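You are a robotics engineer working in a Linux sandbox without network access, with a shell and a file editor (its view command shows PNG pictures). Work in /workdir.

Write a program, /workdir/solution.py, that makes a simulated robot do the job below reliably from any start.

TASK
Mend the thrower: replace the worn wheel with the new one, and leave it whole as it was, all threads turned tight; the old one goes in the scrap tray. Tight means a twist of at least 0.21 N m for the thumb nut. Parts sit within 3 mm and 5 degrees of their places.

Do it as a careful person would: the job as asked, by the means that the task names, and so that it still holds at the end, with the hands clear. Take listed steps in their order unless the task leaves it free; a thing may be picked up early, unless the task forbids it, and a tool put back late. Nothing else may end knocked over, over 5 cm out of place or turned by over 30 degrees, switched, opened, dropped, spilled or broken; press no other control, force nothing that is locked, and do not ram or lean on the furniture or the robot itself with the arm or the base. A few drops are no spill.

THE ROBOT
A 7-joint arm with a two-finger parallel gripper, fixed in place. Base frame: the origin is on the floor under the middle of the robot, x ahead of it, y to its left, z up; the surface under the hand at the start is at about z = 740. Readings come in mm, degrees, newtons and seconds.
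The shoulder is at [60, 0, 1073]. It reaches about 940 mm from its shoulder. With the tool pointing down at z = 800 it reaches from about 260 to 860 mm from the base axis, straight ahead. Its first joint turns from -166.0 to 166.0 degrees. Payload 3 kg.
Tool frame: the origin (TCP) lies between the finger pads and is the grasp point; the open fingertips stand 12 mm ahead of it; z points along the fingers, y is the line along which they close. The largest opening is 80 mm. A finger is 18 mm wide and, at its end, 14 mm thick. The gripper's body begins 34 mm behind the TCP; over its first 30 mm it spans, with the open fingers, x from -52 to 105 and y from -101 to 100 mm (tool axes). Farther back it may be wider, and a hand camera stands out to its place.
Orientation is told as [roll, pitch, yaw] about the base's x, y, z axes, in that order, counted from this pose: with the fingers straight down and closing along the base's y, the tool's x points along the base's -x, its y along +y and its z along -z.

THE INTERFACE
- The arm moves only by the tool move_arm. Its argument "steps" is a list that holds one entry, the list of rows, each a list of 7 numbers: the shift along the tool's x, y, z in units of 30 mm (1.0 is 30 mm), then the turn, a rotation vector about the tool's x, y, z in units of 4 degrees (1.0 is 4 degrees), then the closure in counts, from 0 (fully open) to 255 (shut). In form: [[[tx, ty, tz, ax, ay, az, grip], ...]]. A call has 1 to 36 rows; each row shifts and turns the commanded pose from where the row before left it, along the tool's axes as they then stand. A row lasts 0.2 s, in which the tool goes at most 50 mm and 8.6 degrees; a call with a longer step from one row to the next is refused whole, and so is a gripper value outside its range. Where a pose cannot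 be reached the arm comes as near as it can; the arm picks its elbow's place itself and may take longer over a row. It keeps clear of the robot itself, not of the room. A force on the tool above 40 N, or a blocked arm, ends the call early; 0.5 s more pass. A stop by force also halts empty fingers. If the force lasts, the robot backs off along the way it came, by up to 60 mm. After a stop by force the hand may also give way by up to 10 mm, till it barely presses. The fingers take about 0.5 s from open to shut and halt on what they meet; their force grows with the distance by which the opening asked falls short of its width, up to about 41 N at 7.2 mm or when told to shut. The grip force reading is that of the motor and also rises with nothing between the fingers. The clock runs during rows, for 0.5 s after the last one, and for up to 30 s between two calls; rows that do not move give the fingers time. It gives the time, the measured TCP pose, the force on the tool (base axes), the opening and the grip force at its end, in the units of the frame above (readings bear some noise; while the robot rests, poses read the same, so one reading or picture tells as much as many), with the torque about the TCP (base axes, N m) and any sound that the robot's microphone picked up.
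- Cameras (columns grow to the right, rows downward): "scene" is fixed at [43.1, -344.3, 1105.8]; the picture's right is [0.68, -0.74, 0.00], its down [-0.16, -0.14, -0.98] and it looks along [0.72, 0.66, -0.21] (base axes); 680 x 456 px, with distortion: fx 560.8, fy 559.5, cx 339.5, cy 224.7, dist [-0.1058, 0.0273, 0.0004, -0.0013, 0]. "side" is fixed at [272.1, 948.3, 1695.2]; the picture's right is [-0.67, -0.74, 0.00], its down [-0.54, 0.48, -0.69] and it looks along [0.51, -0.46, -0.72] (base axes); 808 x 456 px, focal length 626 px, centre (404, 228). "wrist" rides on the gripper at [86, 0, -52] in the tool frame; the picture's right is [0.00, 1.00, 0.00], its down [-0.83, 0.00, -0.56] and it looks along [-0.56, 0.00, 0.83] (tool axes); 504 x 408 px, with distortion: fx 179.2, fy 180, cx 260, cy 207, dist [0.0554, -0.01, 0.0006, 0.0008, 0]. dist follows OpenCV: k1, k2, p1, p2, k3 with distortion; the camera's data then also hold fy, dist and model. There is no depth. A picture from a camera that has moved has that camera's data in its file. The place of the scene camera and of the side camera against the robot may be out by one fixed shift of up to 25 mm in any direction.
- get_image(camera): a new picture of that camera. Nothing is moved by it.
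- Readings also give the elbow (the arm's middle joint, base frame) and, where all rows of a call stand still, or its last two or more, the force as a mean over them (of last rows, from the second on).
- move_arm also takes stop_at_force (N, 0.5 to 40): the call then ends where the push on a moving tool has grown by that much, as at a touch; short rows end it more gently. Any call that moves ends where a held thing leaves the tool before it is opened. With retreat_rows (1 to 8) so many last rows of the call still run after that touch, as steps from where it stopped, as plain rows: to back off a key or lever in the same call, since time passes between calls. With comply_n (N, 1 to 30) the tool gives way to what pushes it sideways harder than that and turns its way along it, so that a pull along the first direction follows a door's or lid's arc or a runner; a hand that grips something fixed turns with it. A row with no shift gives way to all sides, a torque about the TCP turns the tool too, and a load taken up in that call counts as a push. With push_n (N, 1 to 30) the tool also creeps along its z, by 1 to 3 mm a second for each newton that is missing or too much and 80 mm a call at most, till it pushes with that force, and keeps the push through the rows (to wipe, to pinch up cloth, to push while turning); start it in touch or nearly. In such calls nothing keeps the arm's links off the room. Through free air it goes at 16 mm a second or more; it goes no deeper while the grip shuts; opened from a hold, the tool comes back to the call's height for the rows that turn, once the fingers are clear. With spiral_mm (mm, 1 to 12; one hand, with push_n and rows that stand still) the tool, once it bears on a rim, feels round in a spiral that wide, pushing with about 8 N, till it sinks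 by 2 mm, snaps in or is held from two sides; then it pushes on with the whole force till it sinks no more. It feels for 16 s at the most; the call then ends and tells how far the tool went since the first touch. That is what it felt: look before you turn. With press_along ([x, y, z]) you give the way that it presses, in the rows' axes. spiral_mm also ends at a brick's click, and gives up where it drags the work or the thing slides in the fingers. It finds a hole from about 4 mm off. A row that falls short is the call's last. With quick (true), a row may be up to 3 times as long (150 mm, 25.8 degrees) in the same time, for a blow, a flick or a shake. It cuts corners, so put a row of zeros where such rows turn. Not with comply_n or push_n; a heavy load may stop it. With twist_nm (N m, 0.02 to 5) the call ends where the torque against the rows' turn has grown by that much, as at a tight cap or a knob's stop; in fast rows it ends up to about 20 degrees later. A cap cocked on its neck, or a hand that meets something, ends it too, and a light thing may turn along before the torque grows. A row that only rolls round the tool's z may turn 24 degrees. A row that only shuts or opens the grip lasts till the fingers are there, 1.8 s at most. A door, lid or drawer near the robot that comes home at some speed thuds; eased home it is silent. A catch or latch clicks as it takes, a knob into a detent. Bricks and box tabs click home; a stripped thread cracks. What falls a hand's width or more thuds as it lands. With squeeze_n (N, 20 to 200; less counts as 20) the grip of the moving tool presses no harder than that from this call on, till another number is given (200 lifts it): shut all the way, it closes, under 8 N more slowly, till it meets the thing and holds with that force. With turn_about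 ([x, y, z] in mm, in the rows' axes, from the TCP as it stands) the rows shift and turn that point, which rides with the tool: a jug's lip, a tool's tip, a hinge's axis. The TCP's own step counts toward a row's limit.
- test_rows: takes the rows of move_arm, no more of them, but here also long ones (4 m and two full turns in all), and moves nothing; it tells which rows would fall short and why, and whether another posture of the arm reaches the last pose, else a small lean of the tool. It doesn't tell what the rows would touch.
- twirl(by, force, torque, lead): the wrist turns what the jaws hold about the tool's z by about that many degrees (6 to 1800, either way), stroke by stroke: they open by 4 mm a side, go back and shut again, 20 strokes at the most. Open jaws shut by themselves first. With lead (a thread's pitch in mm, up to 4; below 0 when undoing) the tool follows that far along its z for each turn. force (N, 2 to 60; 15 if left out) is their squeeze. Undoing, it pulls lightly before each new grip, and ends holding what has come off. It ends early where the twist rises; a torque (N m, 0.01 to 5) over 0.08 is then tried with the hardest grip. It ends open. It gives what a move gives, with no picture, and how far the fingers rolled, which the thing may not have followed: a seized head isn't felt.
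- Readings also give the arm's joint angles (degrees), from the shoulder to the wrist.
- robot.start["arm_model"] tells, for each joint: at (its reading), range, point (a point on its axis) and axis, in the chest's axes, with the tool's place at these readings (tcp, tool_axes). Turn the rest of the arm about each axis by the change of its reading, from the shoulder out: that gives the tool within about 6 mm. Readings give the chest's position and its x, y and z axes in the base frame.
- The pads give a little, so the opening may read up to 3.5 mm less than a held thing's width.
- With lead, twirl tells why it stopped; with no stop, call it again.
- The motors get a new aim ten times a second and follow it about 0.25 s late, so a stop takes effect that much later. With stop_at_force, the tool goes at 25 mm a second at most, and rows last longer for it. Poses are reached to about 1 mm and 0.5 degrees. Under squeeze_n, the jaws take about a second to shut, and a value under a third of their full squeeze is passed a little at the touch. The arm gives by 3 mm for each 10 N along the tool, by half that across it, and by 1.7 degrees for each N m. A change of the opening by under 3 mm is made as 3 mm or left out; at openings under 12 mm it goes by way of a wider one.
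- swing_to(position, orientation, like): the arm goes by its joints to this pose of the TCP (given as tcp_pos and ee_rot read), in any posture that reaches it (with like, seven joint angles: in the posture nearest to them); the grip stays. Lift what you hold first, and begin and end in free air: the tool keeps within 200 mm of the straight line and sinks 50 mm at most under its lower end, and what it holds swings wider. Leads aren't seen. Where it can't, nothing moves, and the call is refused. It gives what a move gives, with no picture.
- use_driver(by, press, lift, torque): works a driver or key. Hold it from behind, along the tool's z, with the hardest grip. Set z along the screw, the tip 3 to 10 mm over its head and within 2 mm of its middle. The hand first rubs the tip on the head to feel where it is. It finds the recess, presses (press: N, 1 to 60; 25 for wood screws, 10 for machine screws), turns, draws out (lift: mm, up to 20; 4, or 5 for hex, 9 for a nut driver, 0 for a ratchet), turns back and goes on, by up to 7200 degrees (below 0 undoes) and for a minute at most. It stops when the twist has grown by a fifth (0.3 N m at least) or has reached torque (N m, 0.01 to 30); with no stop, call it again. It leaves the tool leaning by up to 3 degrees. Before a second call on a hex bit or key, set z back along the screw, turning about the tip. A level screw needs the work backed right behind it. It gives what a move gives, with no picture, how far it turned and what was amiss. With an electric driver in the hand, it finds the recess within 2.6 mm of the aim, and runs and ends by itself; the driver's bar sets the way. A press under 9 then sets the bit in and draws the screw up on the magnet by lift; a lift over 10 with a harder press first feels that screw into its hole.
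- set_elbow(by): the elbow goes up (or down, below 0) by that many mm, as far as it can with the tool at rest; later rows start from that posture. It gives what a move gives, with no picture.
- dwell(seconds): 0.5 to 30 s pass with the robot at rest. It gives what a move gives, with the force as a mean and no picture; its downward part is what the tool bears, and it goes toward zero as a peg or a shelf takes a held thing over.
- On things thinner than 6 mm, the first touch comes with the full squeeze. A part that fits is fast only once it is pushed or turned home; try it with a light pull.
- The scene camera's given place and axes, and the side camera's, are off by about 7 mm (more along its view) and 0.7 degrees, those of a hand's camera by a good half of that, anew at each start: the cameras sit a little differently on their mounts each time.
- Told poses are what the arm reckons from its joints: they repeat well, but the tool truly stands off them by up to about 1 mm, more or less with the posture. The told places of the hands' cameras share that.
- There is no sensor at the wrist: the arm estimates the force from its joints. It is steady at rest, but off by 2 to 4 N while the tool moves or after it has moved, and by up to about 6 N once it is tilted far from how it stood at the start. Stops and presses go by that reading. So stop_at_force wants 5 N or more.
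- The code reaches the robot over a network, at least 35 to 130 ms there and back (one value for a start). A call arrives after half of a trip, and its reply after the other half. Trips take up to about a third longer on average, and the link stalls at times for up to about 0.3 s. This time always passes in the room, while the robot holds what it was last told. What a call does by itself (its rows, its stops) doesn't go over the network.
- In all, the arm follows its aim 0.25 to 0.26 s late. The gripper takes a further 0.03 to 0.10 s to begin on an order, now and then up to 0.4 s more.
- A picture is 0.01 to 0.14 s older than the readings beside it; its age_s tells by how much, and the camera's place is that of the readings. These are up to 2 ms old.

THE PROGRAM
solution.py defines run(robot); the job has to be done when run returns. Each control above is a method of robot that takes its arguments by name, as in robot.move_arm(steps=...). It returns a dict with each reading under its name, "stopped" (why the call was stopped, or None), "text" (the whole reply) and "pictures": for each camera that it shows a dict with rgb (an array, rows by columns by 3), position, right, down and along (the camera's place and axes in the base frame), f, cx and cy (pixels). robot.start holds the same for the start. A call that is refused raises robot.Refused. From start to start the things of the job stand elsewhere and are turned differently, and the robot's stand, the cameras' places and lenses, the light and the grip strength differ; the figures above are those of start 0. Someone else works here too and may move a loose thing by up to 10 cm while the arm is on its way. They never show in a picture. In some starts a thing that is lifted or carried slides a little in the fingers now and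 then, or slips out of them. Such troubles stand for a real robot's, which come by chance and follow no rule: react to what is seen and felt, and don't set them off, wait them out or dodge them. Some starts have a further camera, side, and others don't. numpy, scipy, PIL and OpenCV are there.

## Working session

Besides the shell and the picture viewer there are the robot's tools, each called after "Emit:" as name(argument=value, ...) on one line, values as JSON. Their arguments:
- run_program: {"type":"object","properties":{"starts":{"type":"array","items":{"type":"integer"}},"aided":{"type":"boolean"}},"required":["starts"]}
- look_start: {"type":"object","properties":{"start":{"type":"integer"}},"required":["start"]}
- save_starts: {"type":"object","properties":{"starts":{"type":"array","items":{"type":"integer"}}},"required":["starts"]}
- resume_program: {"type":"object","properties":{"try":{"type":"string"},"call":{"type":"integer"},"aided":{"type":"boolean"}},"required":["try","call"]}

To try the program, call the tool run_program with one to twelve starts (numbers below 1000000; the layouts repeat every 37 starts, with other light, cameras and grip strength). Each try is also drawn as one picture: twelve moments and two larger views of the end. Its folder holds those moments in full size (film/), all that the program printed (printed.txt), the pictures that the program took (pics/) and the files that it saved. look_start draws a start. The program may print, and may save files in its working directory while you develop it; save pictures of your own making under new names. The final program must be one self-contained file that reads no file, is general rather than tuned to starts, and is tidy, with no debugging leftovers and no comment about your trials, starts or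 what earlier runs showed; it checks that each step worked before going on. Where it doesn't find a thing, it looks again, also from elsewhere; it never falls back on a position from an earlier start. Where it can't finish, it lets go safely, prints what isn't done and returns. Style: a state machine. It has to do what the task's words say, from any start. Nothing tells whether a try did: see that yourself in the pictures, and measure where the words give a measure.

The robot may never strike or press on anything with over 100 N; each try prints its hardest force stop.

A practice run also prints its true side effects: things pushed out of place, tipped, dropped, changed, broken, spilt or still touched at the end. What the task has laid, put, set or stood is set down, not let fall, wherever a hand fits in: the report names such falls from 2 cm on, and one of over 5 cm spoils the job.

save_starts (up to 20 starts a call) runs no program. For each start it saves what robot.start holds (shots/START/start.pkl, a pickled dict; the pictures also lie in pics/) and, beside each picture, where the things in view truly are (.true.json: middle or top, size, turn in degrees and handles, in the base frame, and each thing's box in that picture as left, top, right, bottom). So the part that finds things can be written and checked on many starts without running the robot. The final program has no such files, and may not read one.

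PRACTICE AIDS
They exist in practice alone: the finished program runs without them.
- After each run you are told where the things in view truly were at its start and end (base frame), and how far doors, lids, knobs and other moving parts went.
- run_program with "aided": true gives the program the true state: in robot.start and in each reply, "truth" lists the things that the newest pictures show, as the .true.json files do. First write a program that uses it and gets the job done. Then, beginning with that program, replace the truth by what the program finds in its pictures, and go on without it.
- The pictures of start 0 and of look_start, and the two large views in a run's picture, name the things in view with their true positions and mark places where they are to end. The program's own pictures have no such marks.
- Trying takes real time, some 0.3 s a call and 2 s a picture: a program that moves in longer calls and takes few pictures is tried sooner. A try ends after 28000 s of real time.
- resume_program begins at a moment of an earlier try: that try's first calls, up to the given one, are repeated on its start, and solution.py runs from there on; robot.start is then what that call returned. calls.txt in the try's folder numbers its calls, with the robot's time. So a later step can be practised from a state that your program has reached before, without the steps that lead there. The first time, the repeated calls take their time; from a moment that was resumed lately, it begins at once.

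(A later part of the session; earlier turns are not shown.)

View /tmp/a.png

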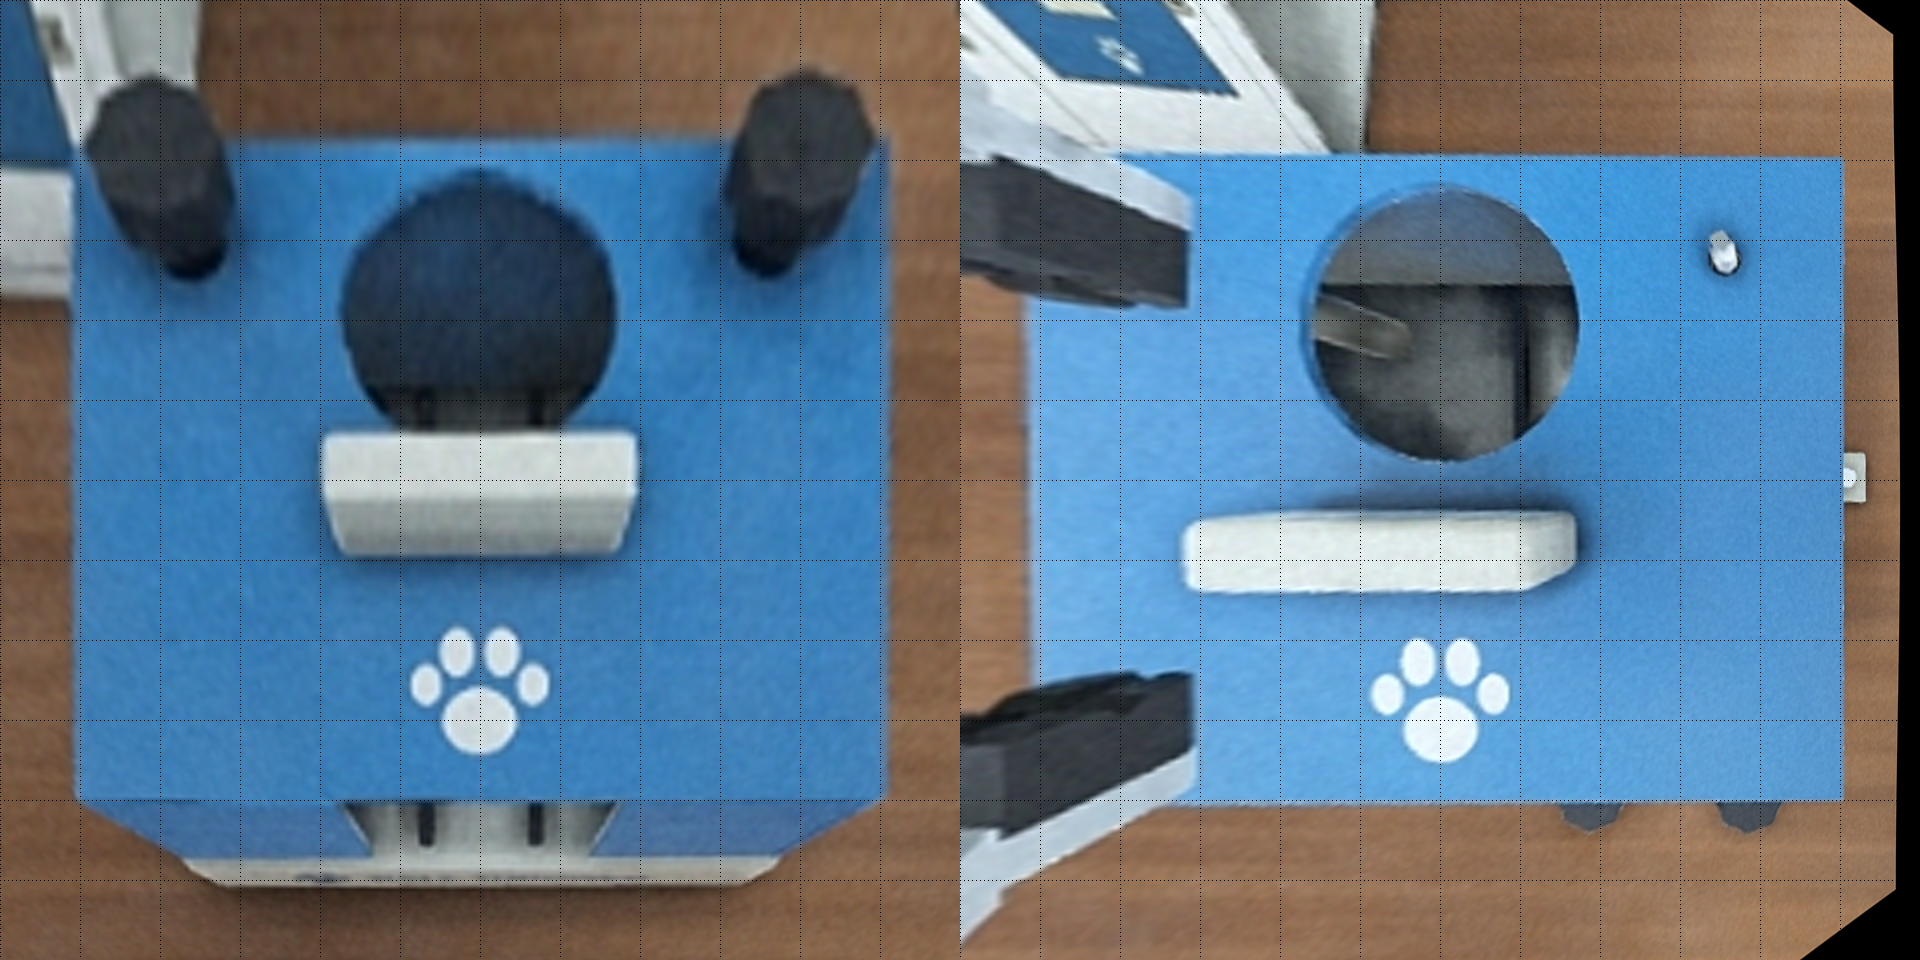

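View /tmp/b.png

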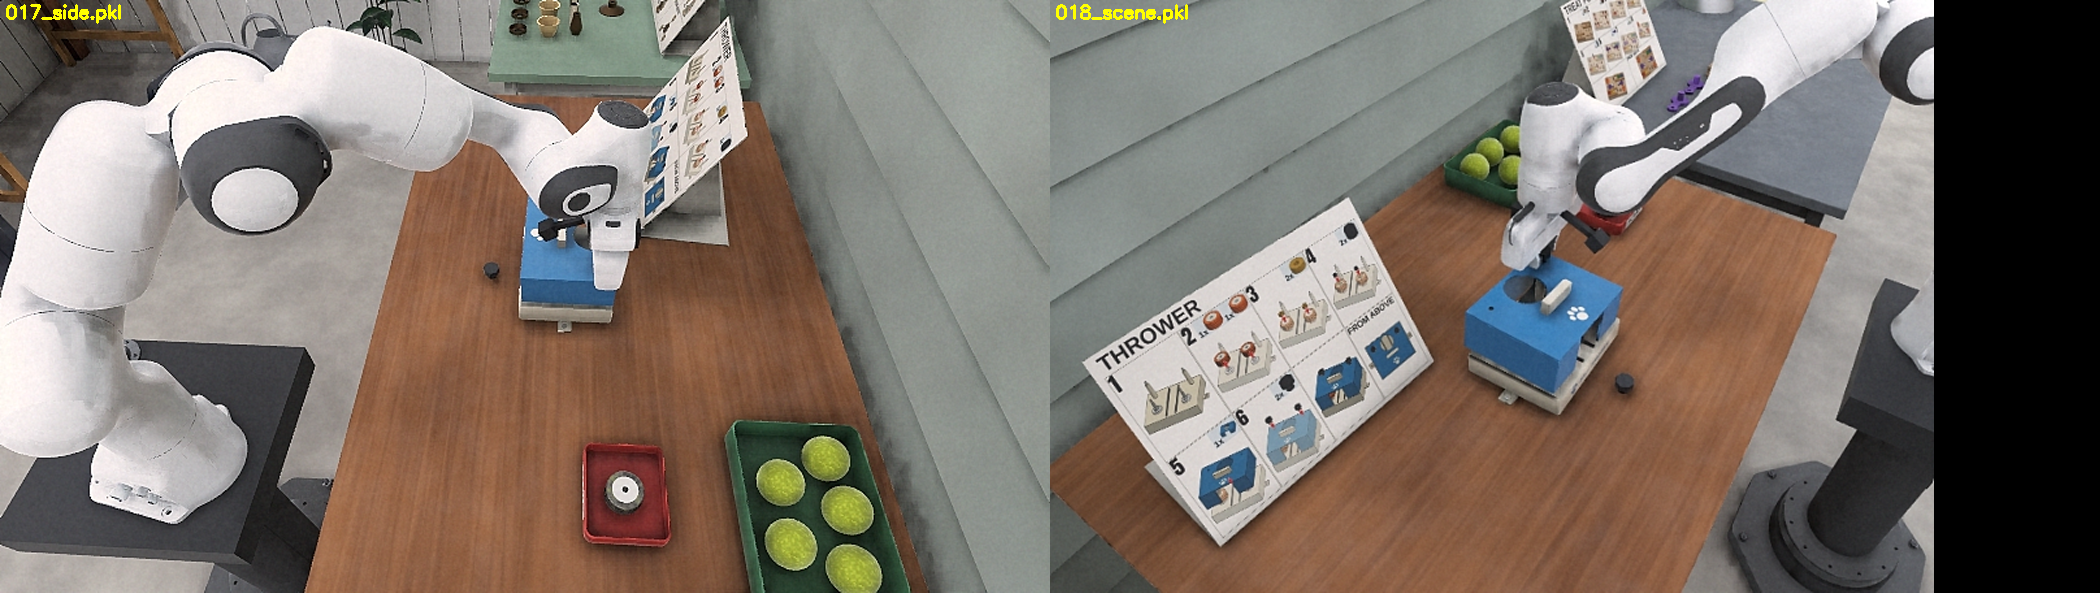

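```bash
cd /workdir/dev; cat > p1_arm.py <<'E'
"""Mend the ball thrower: swap the worn wheel for the new one and close it up again.

Lengths are in mm, angles in degrees, forces in N. A "yaw" of the hand is its turn about the
vertical; a "lean" tips it about the closing line of the fingers so that its camera rises.
"""
from dataclasses import dataclass

import cv2
import numpy as np
from scipy import ndimage
from scipy.optimize import least_squares, minimize
from scipy.spatial.transform import Rotation

# ---------------------------------------------------------------------------- the robot
UP = np.array([0.0, 0.0, 1.0])
TOOL_DOWN = np.diag([-1.0, 1.0, -1.0])
FINGER_TIP = 12.0            # the fingertips stand this far ahead of the TCP
WIDE_OPEN = 80.0
FULL_SQUEEZE = 200
TOUCH = 7.0                  # growth of force that counts as a touch
WRIST_BACK, WRIST_SIDE = 207.0, 88.0     # from the TCP to the centre of the wrist
WRIST_REACH = 708.0          # the wrist is kept this near to the shoulder
YAW_RANGE = (-105.0, 203.0)  # yaw that the last joint allows, from the arm's bearing


class Trouble(Exception):
    """A step did not work; the state machine decides what follows."""


def turn_z(angle):
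    return Rotation.from_euler("z", angle, degrees=True).as_matrix()


def attitude(yaw, lean=0.0):
    """The tool's axes (columns) for a yaw and a lean."""
    return Rotation.from_euler("yz", [lean, yaw], degrees=True).as_matrix() @ TOOL_DOWN


def wrap(angle, period=360.0):
    return (angle + period / 2) % period - period / 2


def at_height(point, z):
    return np.array([point[0], point[1], z], float)


def apart(a, b):
    """Distance between two points as seen from above."""
    return float(np.hypot(a[0] - b[0], a[1] - b[1]))


class Arm:
    """Moves the tool through poses given in the base frame and keeps the last readings."""

    def __init__(self, robot):
        self.robot = robot
        start = robot.start
        self.shoulder = np.add(start["chest position"], start["arm_model"]["point"][1])
        self.gap = WIDE_OPEN
        self._read(start)
        self.aim, self.aim_axes = self.pos.copy(), self.axes.copy()

    def _read(self, reply):
        self.pos = np.array(reply["tcp_pos"], float)
        self.axes = Rotation.from_euler("xyz", reply["ee_rot"], degrees=True).as_matrix() @ TOOL_DOWN
        self.opening = reply["opening"]
        self.force = np.array(reply["wrist_force"], float)
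        self.twist = reply["moment"][2]
        self.stopped = reply["stopped"]
        self.heard = str(reply.get("heard", ""))

    def bearing(self, point):
        return float(np.degrees(np.arctan2(point[1] - self.shoulder[1], point[0] - self.shoulder[0])))

    def usable_yaw(self, yaw, point):
        """The same yaw, counted so that it lies in the last joint's range at that point."""
        middle = self.bearing(point) + np.mean(YAW_RANGE)
        return middle + wrap(yaw - middle)

    @property
    def yaw(self):
        return self.usable_yaw(np.degrees(np.arctan2(-self.aim_axes[0, 1], self.aim_axes[1, 1])), self.aim)

    @property
    def lean(self):
        return float(np.degrees(np.arctan2(self.aim_axes[2, 0], -self.aim_axes[2, 2])))

    def reaches(self, point, yaw, lean=0.0):
        along = attitude(yaw, lean)[:, 2]
        arm = point - WRIST_BACK * along - self.shoulder
        axial = arm @ along
        stretch = np.hypot(axial, np.linalg.norm(arm - axial * along) - WRIST_SIDE)
        twist = self.usable_yaw(yaw, point) - self.bearing(point)
        return stretch <= WRIST_REACH and YAW_RANGE[0] <= twist <= YAW_RANGE[1]

    def follow(self, poses, free=False, **options):
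        """Runs one row for each (position, axes, gap). Returns whether the last one was reached.

        In free air the known aim is drawn a little towards the readings, so it cannot drift.
        """
        rows, ends = [], []
        pos, axes = self.aim, self.aim_axes
        for goal, goal_axes, gap in poses:
            turn = Rotation.from_matrix(axes.T @ goal_axes).as_rotvec(degrees=True)
            shift = goal - pos
            only_rolls = np.linalg.norm(shift) + np.linalg.norm(turn[:2]) < 1e-6
            count = int(max(np.linalg.norm(turn) / (23.9 if only_rolls else 8.5), np.linalg.norm(shift) / 49)) + 1
            for _ in range(count):
                row = np.r_[axes.T @ shift / count / 30, turn / count / 4, 255 * (1 - gap / WIDE_OPEN)]
                rows.append([round(float(value), 7) for value in row])
                pos = pos + shift / count
                axes = axes @ Rotation.from_rotvec(turn / count, degrees=True).as_matrix()
                ends.append((pos, axes, gap))
        for first in range(0, len(rows), 36):
            origin = self.aim
            self._read(self.robot.move_arm(steps=[rows[first:first + 36]], **options))
            self.aim, self.aim_axes, self.gap = ends[first:first + 36][-1]
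            if self.stopped and "row's line" in self.stopped:
                line = (self.aim - origin) / max(np.linalg.norm(self.aim - origin), 1e-6)
                self.aim = origin + line * ((self.pos - origin) @ line)
            elif self.stopped or "push_n" in options:
                self.aim, self.aim_axes = self.pos.copy(), self.axes.copy()
            if self.stopped:
                return False
        if free:
            lag = Rotation.from_matrix(self.aim_axes.T @ self.axes).as_rotvec()
            self.aim = self.aim + 0.3 * (self.pos - self.aim)
            self.aim_axes = self.aim_axes @ Rotation.from_rotvec(0.3 * lag).as_matrix()
        return True

    def sweep(self, point, first, last, lean, gap):
        """Poses that turn the hand about the vertical through a point, from one yaw to another."""
        count = int(abs(last - first) / (8.4 if lean else 23.8)) + 1
        return [(point, attitude(yaw, lean), gap) for yaw in np.linspace(first, last, count + 1)[1:]]
E
cat > harness.py <<'E'

# ======================= dev harness =======================
import pickle as _pk, time as _time, os as _os
class Rec:
    def __init__(s,robot,replay=None,upto=0,quiet=False):
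        s._r=robot; s.Refused=robot.Refused; s.n=0; s.quiet=quiet; s.upto=upto
        s.old=load_rec(replay) if replay else None
        s.start=s.old[0][2] if replay else robot.start
        s.f=open('rec.pkl','wb'); _pk.dump(('start',{},s.start),s.f); s.log=open('log.txt','w'); s.last=s.start
    def __getattr__(s,name):
        def call(**k):
            s.n+=1
            if s.n<=s.upto:
                nm,kk,o=s.old[s.n]
                assert nm==name,(s.n,nm,name)
                if name=='move_arm' and (np.shape(kk['steps'])!=np.shape(k['steps']) or np.abs(np.array(kk['steps'])-k['steps']).max()>0.02): print('REPLAY DIFFERS',s.n)
            else: o=getattr(s._r,name)(**k)
            _pk.dump((name,k,o),s.f); s.f.flush(); s.last=o
            if 'tcp_pos' in o:
                print(s.n,name[:4],o['clock'],len(k.get('steps',[[]])[0]),'p',*o['tcp_pos'],'r',*o['ee_rot'],'F',*o['wrist_force'],'Mz',o['moment'][2],'op',o['opening'],o['grasp_force'],*[f'{a}={b}' for a,b in k.items() if a!='steps'],(o['stopped'] or '').split(';')[0][:120],o.get('heard',''),file=s.log)
            else: print(s.n,name,k.get('camera',''),o['text'][:300] if name!='get_image' else '',file=s.log)
            s.log.flush()
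            return o
        return call
def load_rec(p):
    out=[]
    with open(p if p.endswith('pkl') else f'/workdir/runs/{p}/rec.pkl','rb') as f:
        while True:
            try: out.append(_pk.load(f))
            except EOFError: return out
def truth(o,name): return [t for t in o.get('truth',[]) if t['name']==name]
E
cat > e10.py <<'E'
def go(a,p,yaw,lean=0,gap=None,step=35,**k):
    p=np.array(p,float); gap=a.gap if gap is None else gap
    n=int(max(np.linalg.norm(p-a.aim)/step,abs(yaw-a.yaw)/8,abs(lean-a.lean)/8))+1
    return a.follow([(a.aim+(p-a.aim)*t,attitude(a.yaw+(yaw-a.yaw)*t,a.lean+(lean-a.lean)*t),gap) for t in list(np.linspace(0,1,n+1)[1:])+[1]],free=not k,**k)
def views(r,a):
    h=truth(r.start,'blue hood')[0]; c=at_height(h['centre'],855); yaw=h['yaw']+90; R=turn_z(yaw)
    for loc,y in [((-90,-40,200),0),((-30,0,110),0),((40,-72,65),-45),((-30,0,90),-60),((-30,40,90),60),((-20,-40,80),120),((-20,-20,90),180),((-14,0,60),90)]:
        go(a,c+R@loc,yaw+y); r.get_image(camera='wrist')
    return c,R,yaw
def run(robot):
    r=Rec(robot); a=Arm(r)
    c,R,yaw=views(r,a)
    go(a,c+R@(-50,-55,22),yaw+90,gap=0); go(a,c+R@(-50,-55,5),yaw+90,step=2,stop_at_force=7); go(a,c+R@(-50,-55,70),yaw+90,gap=44)
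    nut=c+R@(56,72,17.5); az=a.bearing(nut); lean=30
    ok=[y for y in np.arange(90,210) if a.reaches(nut,az+y,lean)]; lo,hi=az+ok[0],az+ok[-1]; print(az,ok[0],ok[-1])
    go(a,c+R@(0,0,70),lo+20,lean); go(a,nut+40*UP,lo+20,lean); r.get_image(camera='wrist');  go(a,nut,lo+20,lean,step=8,stop_at_force=10); r.get_image(camera='wrist'); r.get_image(camera='side'); r.get_image(camera='scene')
    v=a.aim_axes.T@UP
    for sg in (1,-1):
        print(r.test_rows(steps=[[[0,0,0,*[float(x) for x in sg*2*v],0]]*12])['text'])
    for i in range(36):
        y=a.yaw; p=nut.copy(); p[2]=a.pos[2] if i==0 else nut[2]+i*(hi-lo)/360
        poses=[(p,attitude(y,lean),a.gap),(p,attitude(y,lean),44)]+a.sweep(p,y,lo,lean,44)+[(p,attitude(lo,lean),44),(p,attitude(lo,lean),0)]+a.sweep(p+3*UP,lo,hi,lean,0)
        a.follow(poses)
        print(i,np.round(a.pos-a.aim,1),r.last['joint angles'],a.stopped)
        if i%5==0: print([(t['centre'],t['yaw']) for t in truth(r.get_image(camera='wrist'),'thumb nut')])
        if a.pos[2]-a.aim[2]>-1.2:
            a.follow([(a.aim+4*UP,a.aim_axes,0)]); print('pull',a.pos-a.aim)
            if a.pos[2]-a.aim[2]>-2: break
    go(a,a.aim+30*UP,a.yaw,lean,step=5);print([(t['centre'],t['yaw'],t['tilt']) for t in truth(r.get_image(camera='wrist'),'thumb nut')])
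E
cat p1_arm.py harness.py e10.py > ../solution.py
```

```text
(no output)
```

Emit:
run_program(starts=[0], aided=true)

```text
start 0: the program ran to its end; ended at 210 s after 71 calls; force stops 0; side effects: thrower nut0 is still touched; picture: runs/014_start0/film.png
truly, at the start (base frame, mm): drive wheel middle [700.0, 457.0, 809.0], turned -90.0 degrees; brass spacer middle [700.0, 457.0, 827.0], turned -90.0 degrees; new wheel middle [750.0, 124.0, 754.0], turned 167.0 degrees; blue hood middle [725.0, 400.0, 831.0], turned -90.0 degrees; thumb nut middle [781.0, 472.0, 867.0], turned -90.0 degrees; thumb nut middle [781.0, 328.0, 867.0], turned -90.0 degrees; thrower scrap top [815.0, -20.0, 744.0], turned -90.0 degrees
truly, at the end (base frame, mm): drive wheel middle [700.0, 457.0, 809.0], turned -90.0 degrees; brass spacer middle [700.0, 457.0, 827.0], turned -90.0 degrees; new wheel middle [750.0, 124.0, 754.0], turned 167.0 degrees; blue hood middle [725.0, 400.0, 831.0], turned -90.0 degrees; thumb nut middle [780.0, 472.0, 909.0], turned -62.0 degrees; thumb nut middle [781.0, 328.0, 867.0], turned -90.0 degrees; worn wheel middle [700.0, 343.0, 809.0], turned -90.0 degrees; thrower scrap top [815.0, -20.0, 744.0], turned -90.0 degrees; ball thrower leaflet middle [1014.0, 770.0, 873.0], turned -92.0 degrees
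48.9, 56.4, -45.0, 38.5, -191.7] None
5 [-0.5 -1.2 -2.6] [5.9, 74.0, 48.8, 56.6, -45.1, 38.5, -191.6] None
[([781.0, 472.0, 868.0], -52.0), ([781.0, 328.0, 867.0], -90.0)]
6 [-0.3 -1.  -2.6] [5.9, 74.1, 48.9, 56.4, -45.1, 38.5, -191.7] None
7 [-0.2 -0.7 -2.5] [5.9, 74.3, 49.2, 56.3, -45.5, 38.6, -191.5] None
8 [-0.1 -0.7 -3.2] [6.5, 73.4, 47.3, 56.6, -43.4, 37.8, -192.0] None
9 [-0.4 -1.2 -2.9] [6.3, 73.5, 47.7, 56.7, -43.5, 38.0, -192.0] None
10 [ 0.2 -0.4 -2.5] [6.1, 73.8, 48.3, 56.5, -44.1, 38.2, -192.2] None
[([781.0, 472.0, 869.0], -79.0), ([781.0, 328.0, 867.0], -90.0)]
11 [ 0.2 -0.5 -2.3] [6.8, 73.0, 46.6, 56.7, -42.1, 37.6, -192.7] None
12 [ 0.  -0.7 -2.8] [6.6, 73.1, 46.9, 56.8, -42.5, 37.7, -192.2] None
13 [ 0.3 -0.3 -2. ] [6.6, 73.3, 47.3, 56.4, -42.6, 38.2, -192.5] None
14 [ 0.2 -0.3 -1.8] [6.6, 73.2, 47.2, 56.5, -42.8, 38.1, -192.2] None
15 [-0.2 -1.1 -2.4] [6.9, 72.4, 45.8, 57.2, -41.1, 37.2, -192.5] None
[([781.0, 472.0, 870.0], -108.0), ([781.0, 328.0, 867.0], -90.0)]
16 [ 0.1 -0.3 -1.9] [6.8, 72.8, 46.5, 56.6, -41.6, 37.8, -192.9] None
17 [-0.1 -0.6 -2.1] [7.4, 72.1, 45.1, 57.0, -40.0, 37.3, -193.3] None
18 [-0.2 -0.7 -1.8] [7.1, 72.2, 45.5, 57.1, -40.4, 37.2, -193.2] None
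19 [ 0.1 -0.9 -1.9] [6.8, 72.4, 46.1, 57.2, -41.5, 37.3, -192.9] None
20 [ 0.1 -1.  -1.7] [7.4, 71.9, 44.8, 57.1, -39.7, 37.3, -193.4] None
[([781.0, 472.0, 871.0], -136.0), ([781.0, 328.0, 867.0], -90.0)]
21 [ 0.1 -0.9 -1.8] [7.1, 72.2, 45.5, 57.0, -40.4, 37.4, -193.3] None
22 [ 0.2 -0.6 -1.6] [7.6, 71.7, 44.4, 57.1, -38.9, 37.0, -193.7] None
23 [-0.2 -0.9 -2.4] [7.3, 72.1, 45.2, 57.0, -39.7, 37.3, -193.6] None
24 [ 0.2 -0.6 -1.4] [7.8, 71.4, 43.9, 57.2, -38.4, 36.8, -193.7] None
25 [-0.1 -0.9 -2.2] [7.5, 71.7, 44.5, 57.3, -39.3, 37.1, -193.2] None
[([781.0, 472.0, 872.0], -165.0), ([781.0, 328.0, 867.0], -90.0)]
26 [ 0.4 -0.2 -1.6] [8.0, 71.4, 43.6, 57.1, -37.9, 36.9, -193.8] None
27 [-0.1 -1.  -1.9] [8.3, 70.8, 42.6, 57.6, -36.9, 36.4, -193.9] None
28 [-0.5 -1.2 -1.3] [7.8, 71.1, 43.6, 57.6, -38.0, 36.8, -194.0] None
29 [-0.1 -0.7 -1.7] [8.3, 70.8, 42.7, 57.5, -36.8, 36.5, -194.1] None
30 [-0.3 -1.3 -2.3] [8.5, 70.5, 42.0, 57.7, -35.9, 36.3, -194.7] None
[([781.0, 472.0, 873.0], 166.0), ([781.0, 328.0, 867.0], -90.0)]
31 [ 0.  -0.9 -1.6] [8.1, 70.7, 42.7, 57.8, -36.9, 36.3, -194.1] None
32 [ 0.1 -0.3  0.8] [8.4, 70.2, 42.0, 57.9, -35.9, 35.9, -194.1] None
pull [ 0.         -0.6         1.53333333]
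[([780.0, 472.0, 909.0], -62.0, 0), ([781.0, 328.0, 867.0], -90.0, 0)]
```

```bash
cd /workdir; head -22 runs/014*/printed.txt | cut -c1-400; sed -n 15,40p runs/014*/log.txt | cut -c1-170
```

```text
33.21061612718322 137 203
would fall short: row 9, 10, 11, 12 (row 9: joint 7 at its end (1 is at the shoulder); short by 0.0 mm and 8.0 degrees; no clear posture reaches the last pose from here)
would fall short: row 5, 6, 7, 8, 9, 10, 11, 12 (row 5: the arm is stretched; short by 1.0 mm and 7.0 degrees; no clear posture reaches the last pose from here)
0 [-0.1 -1.  -2.6] [5.2, 75.1, 50.8, 56.2, -47.9, 39.1, -190.8] None
[([781.0, 472.0, 867.0], -23.0), ([781.0, 328.0, 867.0], -90.0)]
1 [-0.3 -1.1 -3.1] [5.9, 74.1, 48.7, 56.6, -45.5, 38.1, -191.3] None
2 [ 0.1 -0.6 -2.5] [5.9, 74.3, 49.1, 56.3, -45.2, 38.5, -192.0] None
3 [ 0.2 -0.5 -2.8] [6.0, 74.2, 48.8, 56.4, -45.2, 38.3, -191.6] None
4 [-0.2 -1.  -3.4] [5.9, 74.2, 48.9, 56.4, -45.0, 38.5, -191.7] None
5 [-0.5 -1.2 -2.6] [5.9, 74.0, 48.8, 56.6, -45.1, 38.5, -191.6] None
[([781.0, 472.0, 868.0], -52.0), ([781.0, 328.0, 867.0], -90.0)]
6 [-0.3 -1.  -2.6] [5.9, 74.1, 48.9, 56.4, -45.1, 38.5, -191.7] None
7 [-0.2 -0.7 -2.5] [5.9, 74.3, 49.2, 56.3, -45.5, 38.6, -191.5] None
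8 [-0.1 -0.7 -3.2] [6.5, 73.4, 47.3, 56.6, -43.4, 37.8, -192.0] None
9 [-0.4 -1.2 -2.9] [6.3, 73.5, 47.7, 56.7, -43.5, 38.0, -192.0] None
10 [ 0.2 -0.4 -2.5] [6.1, 73.8, 48.3, 56.5, -44.1, 38.2, -192.2] None
[([781.0, 472.0, 869.0], -79.0), ([781.0, 328.0, 867.0], -90.0)]
11 [ 0.2 -0.5 -2.3] [6.8, 73.0, 46.6, 56.7, -42.1, 37.6, -192.7] None
12 [ 0.  -0.7 -2.8] [6.6, 73.1, 46.9, 56.8, -42.5, 37.7, -192.2] None
13 [ 0.3 -0.3 -2. ] [6.6, 73.3, 47.3, 56.4, -42.6, 38.2, -192.5] None
14 [ 0.2 -0.3 -1.8] [6.6, 73.2, 47.2, 56.5, -42.8, 38.1, -192.2] None
15 [-0.2 -1.1 -2.4] [6.9, 72.4, 45.8, 57.2, -41.1, 37.2, -192.5] None
15 move 20.4 13 p 711.5 400.5 915.5 r 0.1 0.1 89.9 F 0.6 -1.1 0.5 Mz -0.14 op 79.9 0.1  
16 get_image wrist 
17 move 21.8 4 p 674.7 344.8 877.1 r 0.0 0.2 89.9 F 0.5 0.6 1.2 Mz -0.31 op 0.0 21.2  
18 move 23.8 10 p 675.0 344.8 867.0 r 0.1 0.2 89.9 F 0.5 -0.6 2.5 Mz -0.28 op 0.0 21.2 stop_at_force=7 stopped in row 7: the force on the tool changed by as much as was a
19 move 25.0 3 p 674.8 345.1 925.6 r -0.3 -0.1 89.9 F -0.4 -0.1 0.0 Mz -0.34 op 43.5 0.1  
20 move 28.3 14 p 724.9 399.4 924.8 r 0.0 30.0 -169.8 F -1.1 0.1 -0.9 Mz -0.45 op 43.5 0.1  
21 move 29.7 4 p 780.1 472.7 911.6 r 0.1 29.9 -169.8 F 0.2 -0.6 -1.1 Mz -0.31 op 43.5 0.0  
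22 get_image wrist 
23 move 32.1 6 p 781.0 471.9 872.9 r 0.0 30.0 -169.9 F 0.5 -1.1 -0.3 Mz -0.17 op 43.5 0.2 stop_at_force=10  
24 get_image wrist 
25 get_image side 
26 get_image scene 
27 test_rows  would fall short: row 9, 10, 11, 12 (row 9: joint 7 at its end (1 is at the shoulder); short by 0.0 mm and 8.0 degrees; no clear posture reaches the last po
28 test_rows  would fall short: row 5, 6, 7, 8, 9, 10, 11, 12 (row 5: the arm is stretched; short by 1.0 mm and 7.0 degrees; no clear posture reaches the last pose from h
29 move 36.5 15 p 780.9 471.0 873.3 r 0.1 29.8 -123.6 F -2.6 -3.3 -6.3 Mz -0.29 op 28.3 40.7  
30 get_image wrist 
31 move 41.8 20 p 780.7 470.9 872.6 r 0.2 29.9 -123.8 F -1.5 -2.4 -5.4 Mz -0.28 op 28.1 41.0  
32 move 47.1 20 p 781.1 471.4 873.4 r -0.1 29.9 -123.5 F -1.1 -3.0 -7.6 Mz -0.43 op 28.3 41.2  
33 move 52.7 20 p 781.2 471.5 873.3 r 0.0 30.0 -123.8 F 0.1 -1.1 -8.6 Mz -0.45 op 28.1 41.2  
34 move 57.9 20 p 780.8 471.0 872.8 r -0.2 29.8 -123.8 F -2.6 -3.4 -6.6 Mz -0.49 op 28.1 41.0  
35 move 63.2 20 p 780.5 470.8 873.8 r -0.1 29.8 -123.8 F -2.5 -3.6 -5.4 Mz -0.36 op 28.1 40.3  
36 get_image wrist 
37 move 68.5 20 p 780.7 471.0 874.0 r -0.1 29.8 -123.8 F -1.5 -3.5 -3.8 Mz -0.28 op 28.1 41.4  
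38 move 73.8 20 p 780.8 471.3 874.3 r 0.0 29.8 -123.7 F -3.7 -4.0 -6.7 Mz -0.3 op 28.3 40.6  
39 move 78.9 20 p 780.9 471.3 873.8 r 0.1 29.9 -123.8 F -0.3 -0.9 -10.2 Mz -0.27 op 28.3 40.6  
40 move 84.1 20 p 780.6 470.8 874.3 r -0.2 29.9 -123.9 F -1.6 -2.5 -5.0 Mz -0.37 op 28.1 41.7  
```

```bash
cd /workdir; ls; ls dev runs; cat dev/p1_arm.py; cat dev/harness.py; cat dev/e10.py
```

```text
dev
pics
runs
shots
solution.py
start0
dev:
base.py
e1.py
e10.py
e2.py
e3.py
e4.py
e5.py
e6.py
e7.py
e8.py
e9.py
harness.py
mont.py
ortho.py
p1_arm.py
zoom.py

runs:
003_start2
004_start2
005_start2
006_start2
007_start2
008_start2
009_start2
010_start2
011_start2
012_start2
013_start2
014_start0
"""Mend the ball thrower: swap the worn wheel for the new one and close it up again.

Lengths are in mm, angles in degrees, forces in N. A "yaw" of the hand is its turn about the
vertical; a "lean" tips it about the closing line of the fingers so that its camera rises.
"""
from dataclasses import dataclass

import cv2
import numpy as np
from scipy import ndimage
from scipy.optimize import least_squares, minimize
from scipy.spatial.transform import Rotation

# ---------------------------------------------------------------------------- the robot
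UP = np.array([0.0, 0.0, 1.0])
TOOL_DOWN = np.diag([-1.0, 1.0, -1.0])
FINGER_TIP = 12.0            # the fingertips stand this far ahead of the TCP
WIDE_OPEN = 80.0
FULL_SQUEEZE = 200
TOUCH = 7.0                  # growth of force that counts as a touch
WRIST_BACK, WRIST_SIDE = 207.0, 88.0     # from the TCP to the centre of the wrist
WRIST_REACH = 708.0          # the wrist is kept this near to the shoulder
YAW_RANGE = (-105.0, 203.0)  # yaw that the last joint allows, from the arm's bearing


class Trouble(Exception):
    """A step did not work; the state machine decides what follows."""


def turn_z(angle):
    return Rotation.from_euler("z", angle, degrees=True).as_matrix()


def attitude(yaw, lean=0.0):
    """The tool's axes (columns) for a yaw and a lean."""
    return Rotation.from_euler("yz", [lean, yaw], degrees=True).as_matrix() @ TOOL_DOWN


def wrap(angle, period=360.0):
    return (angle + period / 2) % period - period / 2


def at_height(point, z):
    return np.array([point[0], point[1], z], float)


def apart(a, b):
    """Distance between two points as seen from above."""
    return float(np.hypot(a[0] - b[0], a[1] - b[1]))


class Arm:
    """Moves the tool through poses given in the base frame and keeps the last readings."""

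    def __init__(self, robot):
        self.robot = robot
        start = robot.start
        self.shoulder = np.add(start["chest position"], start["arm_model"]["point"][1])
        self.gap = WIDE_OPEN
        self._read(start)
        self.aim, self.aim_axes = self.pos.copy(), self.axes.copy()

    def _read(self, reply):
        self.pos = np.array(reply["tcp_pos"], float)
        self.axes = Rotation.from_euler("xyz", reply["ee_rot"], degrees=True).as_matrix() @ TOOL_DOWN
        self.opening = reply["opening"]
        self.force = np.array(reply["wrist_force"], float)
        self.twist = reply["moment"][2]
        self.stopped = reply["stopped"]
        self.heard = str(reply.get("heard", ""))

    def bearing(self, point):
        return float(np.degrees(np.arctan2(point[1] - self.shoulder[1], point[0] - self.shoulder[0])))

    def usable_yaw(self, yaw, point):
        """The same yaw, counted so that it lies in the last joint's range at that point."""
        middle = self.bearing(point) + np.mean(YAW_RANGE)
        return middle + wrap(yaw - middle)

    @property
    def yaw(self):
        return self.usable_yaw(np.degrees(np.arctan2(-self.aim_axes[0, 1], self.aim_axes[1, 1])), self.aim)

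    @property
    def lean(self):
        return float(np.degrees(np.arctan2(self.aim_axes[2, 0], -self.aim_axes[2, 2])))

    def reaches(self, point, yaw, lean=0.0):
        along = attitude(yaw, lean)[:, 2]
        arm = point - WRIST_BACK * along - self.shoulder
        axial = arm @ along
        stretch = np.hypot(axial, np.linalg.norm(arm - axial * along) - WRIST_SIDE)
        twist = self.usable_yaw(yaw, point) - self.bearing(point)
        return stretch <= WRIST_REACH and YAW_RANGE[0] <= twist <= YAW_RANGE[1]

    def follow(self, poses, free=False, **options):
        """Runs one row for each (position, axes, gap). Returns whether the last one was reached.

        In free air the known aim is drawn a little towards the readings, so it cannot drift.
        """
        rows, ends = [], []
        pos, axes = self.aim, self.aim_axes
        for goal, goal_axes, gap in poses:
            turn = Rotation.from_matrix(axes.T @ goal_axes).as_rotvec(degrees=True)
            shift = goal - pos
            only_rolls = np.linalg.norm(shift) + np.linalg.norm(turn[:2]) < 1e-6
            count = int(max(np.linalg.norm(turn) / (23.9 if only_rolls else 8.5), np.linalg.norm(shift) / 49)) + 1
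            for _ in range(count):
                row = np.r_[axes.T @ shift / count / 30, turn / count / 4, 255 * (1 - gap / WIDE_OPEN)]
                rows.append([round(float(value), 7) for value in row])
                pos = pos + shift / count
                axes = axes @ Rotation.from_rotvec(turn / count, degrees=True).as_matrix()
                ends.append((pos, axes, gap))
        for first in range(0, len(rows), 36):
            origin = self.aim
            self._read(self.robot.move_arm(steps=[rows[first:first + 36]], **options))
            self.aim, self.aim_axes, self.gap = ends[first:first + 36][-1]
            if self.stopped and "row's line" in self.stopped:
                line = (self.aim - origin) / max(np.linalg.norm(self.aim - origin), 1e-6)
                self.aim = origin + line * ((self.pos - origin) @ line)
            elif self.stopped or "push_n" in options:
                self.aim, self.aim_axes = self.pos.copy(), self.axes.copy()
            if self.stopped:
                return False
        if free:
            lag = Rotation.from_matrix(self.aim_axes.T @ self.axes).as_rotvec()
            self.aim = self.aim + 0.3 * (self.pos - self.aim)
            self.aim_axes = self.aim_axes @ Rotation.from_rotvec(0.3 * lag).as_matrix()
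        return True

    def sweep(self, point, first, last, lean, gap):
        """Poses that turn the hand about the vertical through a point, from one yaw to another."""
        count = int(abs(last - first) / (8.4 if lean else 23.8)) + 1
        return [(point, attitude(yaw, lean), gap) for yaw in np.linspace(first, last, count + 1)[1:]]

# ======================= dev harness =======================
import pickle as _pk, time as _time, os as _os
class Rec:
    def __init__(s,robot,replay=None,upto=0,quiet=False):
        s._r=robot; s.Refused=robot.Refused; s.n=0; s.quiet=quiet; s.upto=upto
        s.old=load_rec(replay) if replay else None
        s.start=s.old[0][2] if replay else robot.start
        s.f=open('rec.pkl','wb'); _pk.dump(('start',{},s.start),s.f); s.log=open('log.txt','w'); s.last=s.start
    def __getattr__(s,name):
        def call(**k):
            s.n+=1
            if s.n<=s.upto:
                nm,kk,o=s.old[s.n]
                assert nm==name,(s.n,nm,name)
                if name=='move_arm' and (np.shape(kk['steps'])!=np.shape(k['steps']) or np.abs(np.array(kk['steps'])-k['steps']).max()>0.02): print('REPLAY DIFFERS',s.n)
            else: o=getattr(s._r,name)(**k)
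            _pk.dump((name,k,o),s.f); s.f.flush(); s.last=o
            if 'tcp_pos' in o:
                print(s.n,name[:4],o['clock'],len(k.get('steps',[[]])[0]),'p',*o['tcp_pos'],'r',*o['ee_rot'],'F',*o['wrist_force'],'Mz',o['moment'][2],'op',o['opening'],o['grasp_force'],*[f'{a}={b}' for a,b in k.items() if a!='steps'],(o['stopped'] or '').split(';')[0][:120],o.get('heard',''),file=s.log)
            else: print(s.n,name,k.get('camera',''),o['text'][:300] if name!='get_image' else '',file=s.log)
            s.log.flush()
            return o
        return call
def load_rec(p):
    out=[]
    with open(p if p.endswith('pkl') else f'/workdir/runs/{p}/rec.pkl','rb') as f:
        while True:
            try: out.append(_pk.load(f))
            except EOFError: return out
def truth(o,name): return [t for t in o.get('truth',[]) if t['name']==name]
def go(a,p,yaw,lean=0,gap=None,step=35,**k):
    p=np.array(p,float); gap=a.gap if gap is None else gap
    n=int(max(np.linalg.norm(p-a.aim)/step,abs(yaw-a.yaw)/8,abs(lean-a.lean)/8))+1
    return a.follow([(a.aim+(p-a.aim)*t,attitude(a.yaw+(yaw-a.yaw)*t,a.lean+(lean-a.lean)*t),gap) for t in list(np.linspace(0,1,n+1)[1:])+[1]],free=not k,**k)
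def views(r,a):
    h=truth(r.start,'blue hood')[0]; c=at_height(h['centre'],855); yaw=h['yaw']+90; R=turn_z(yaw)
    for loc,y in [((-90,-40,200),0),((-30,0,110),0),((40,-72,65),-45),((-30,0,90),-60),((-30,40,90),60),((-20,-40,80),120),((-20,-20,90),180),((-14,0,60),90)]:
        go(a,c+R@loc,yaw+y); r.get_image(camera='wrist')
    return c,R,yaw
def run(robot):
    r=Rec(robot); a=Arm(r)
    c,R,yaw=views(r,a)
    go(a,c+R@(-50,-55,22),yaw+90,gap=0); go(a,c+R@(-50,-55,5),yaw+90,step=2,stop_at_force=7); go(a,c+R@(-50,-55,70),yaw+90,gap=44)
    nut=c+R@(56,72,17.5); az=a.bearing(nut); lean=30
    ok=[y for y in np.arange(90,210) if a.reaches(nut,az+y,lean)]; lo,hi=az+ok[0],az+ok[-1]; print(az,ok[0],ok[-1])
    go(a,c+R@(0,0,70),lo+20,lean); go(a,nut+40*UP,lo+20,lean); r.get_image(camera='wrist');  go(a,nut,lo+20,lean,step=8,stop_at_force=10); r.get_image(camera='wrist'); r.get_image(camera='side'); r.get_image(camera='scene')
    v=a.aim_axes.T@UP
    for sg in (1,-1):
        print(r.test_rows(steps=[[[0,0,0,*[float(x) for x in sg*2*v],0]]*12])['text'])
    for i in range(36):
        y=a.yaw; p=nut.copy(); p[2]=a.pos[2] if i==0 else nut[2]+i*(hi-lo)/360
        poses=[(p,attitude(y,lean),a.gap),(p,attitude(y,lean),44)]+a.sweep(p,y,lo,lean,44)+[(p,attitude(lo,lean),44),(p,attitude(lo,lean),0)]+a.sweep(p+3*UP,lo,hi,lean,0)
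        a.follow(poses)
        print(i,np.round(a.pos-a.aim,1),r.last['joint angles'],a.stopped)
        if i%5==0: print([(t['centre'],t['yaw']) for t in truth(r.get_image(camera='wrist'),'thumb nut')])
        if a.pos[2]-a.aim[2]>-1.2:
            a.follow([(a.aim+4*UP,a.aim_axes,0)]); print('pull',a.pos-a.aim)
            if a.pos[2]-a.aim[2]>-2: break
    go(a,a.aim+30*UP,a.yaw,lean,step=5);print([(t['centre'],t['yaw'],t['tilt']) for t in truth(r.get_image(camera='wrist'),'thumb nut')])
```

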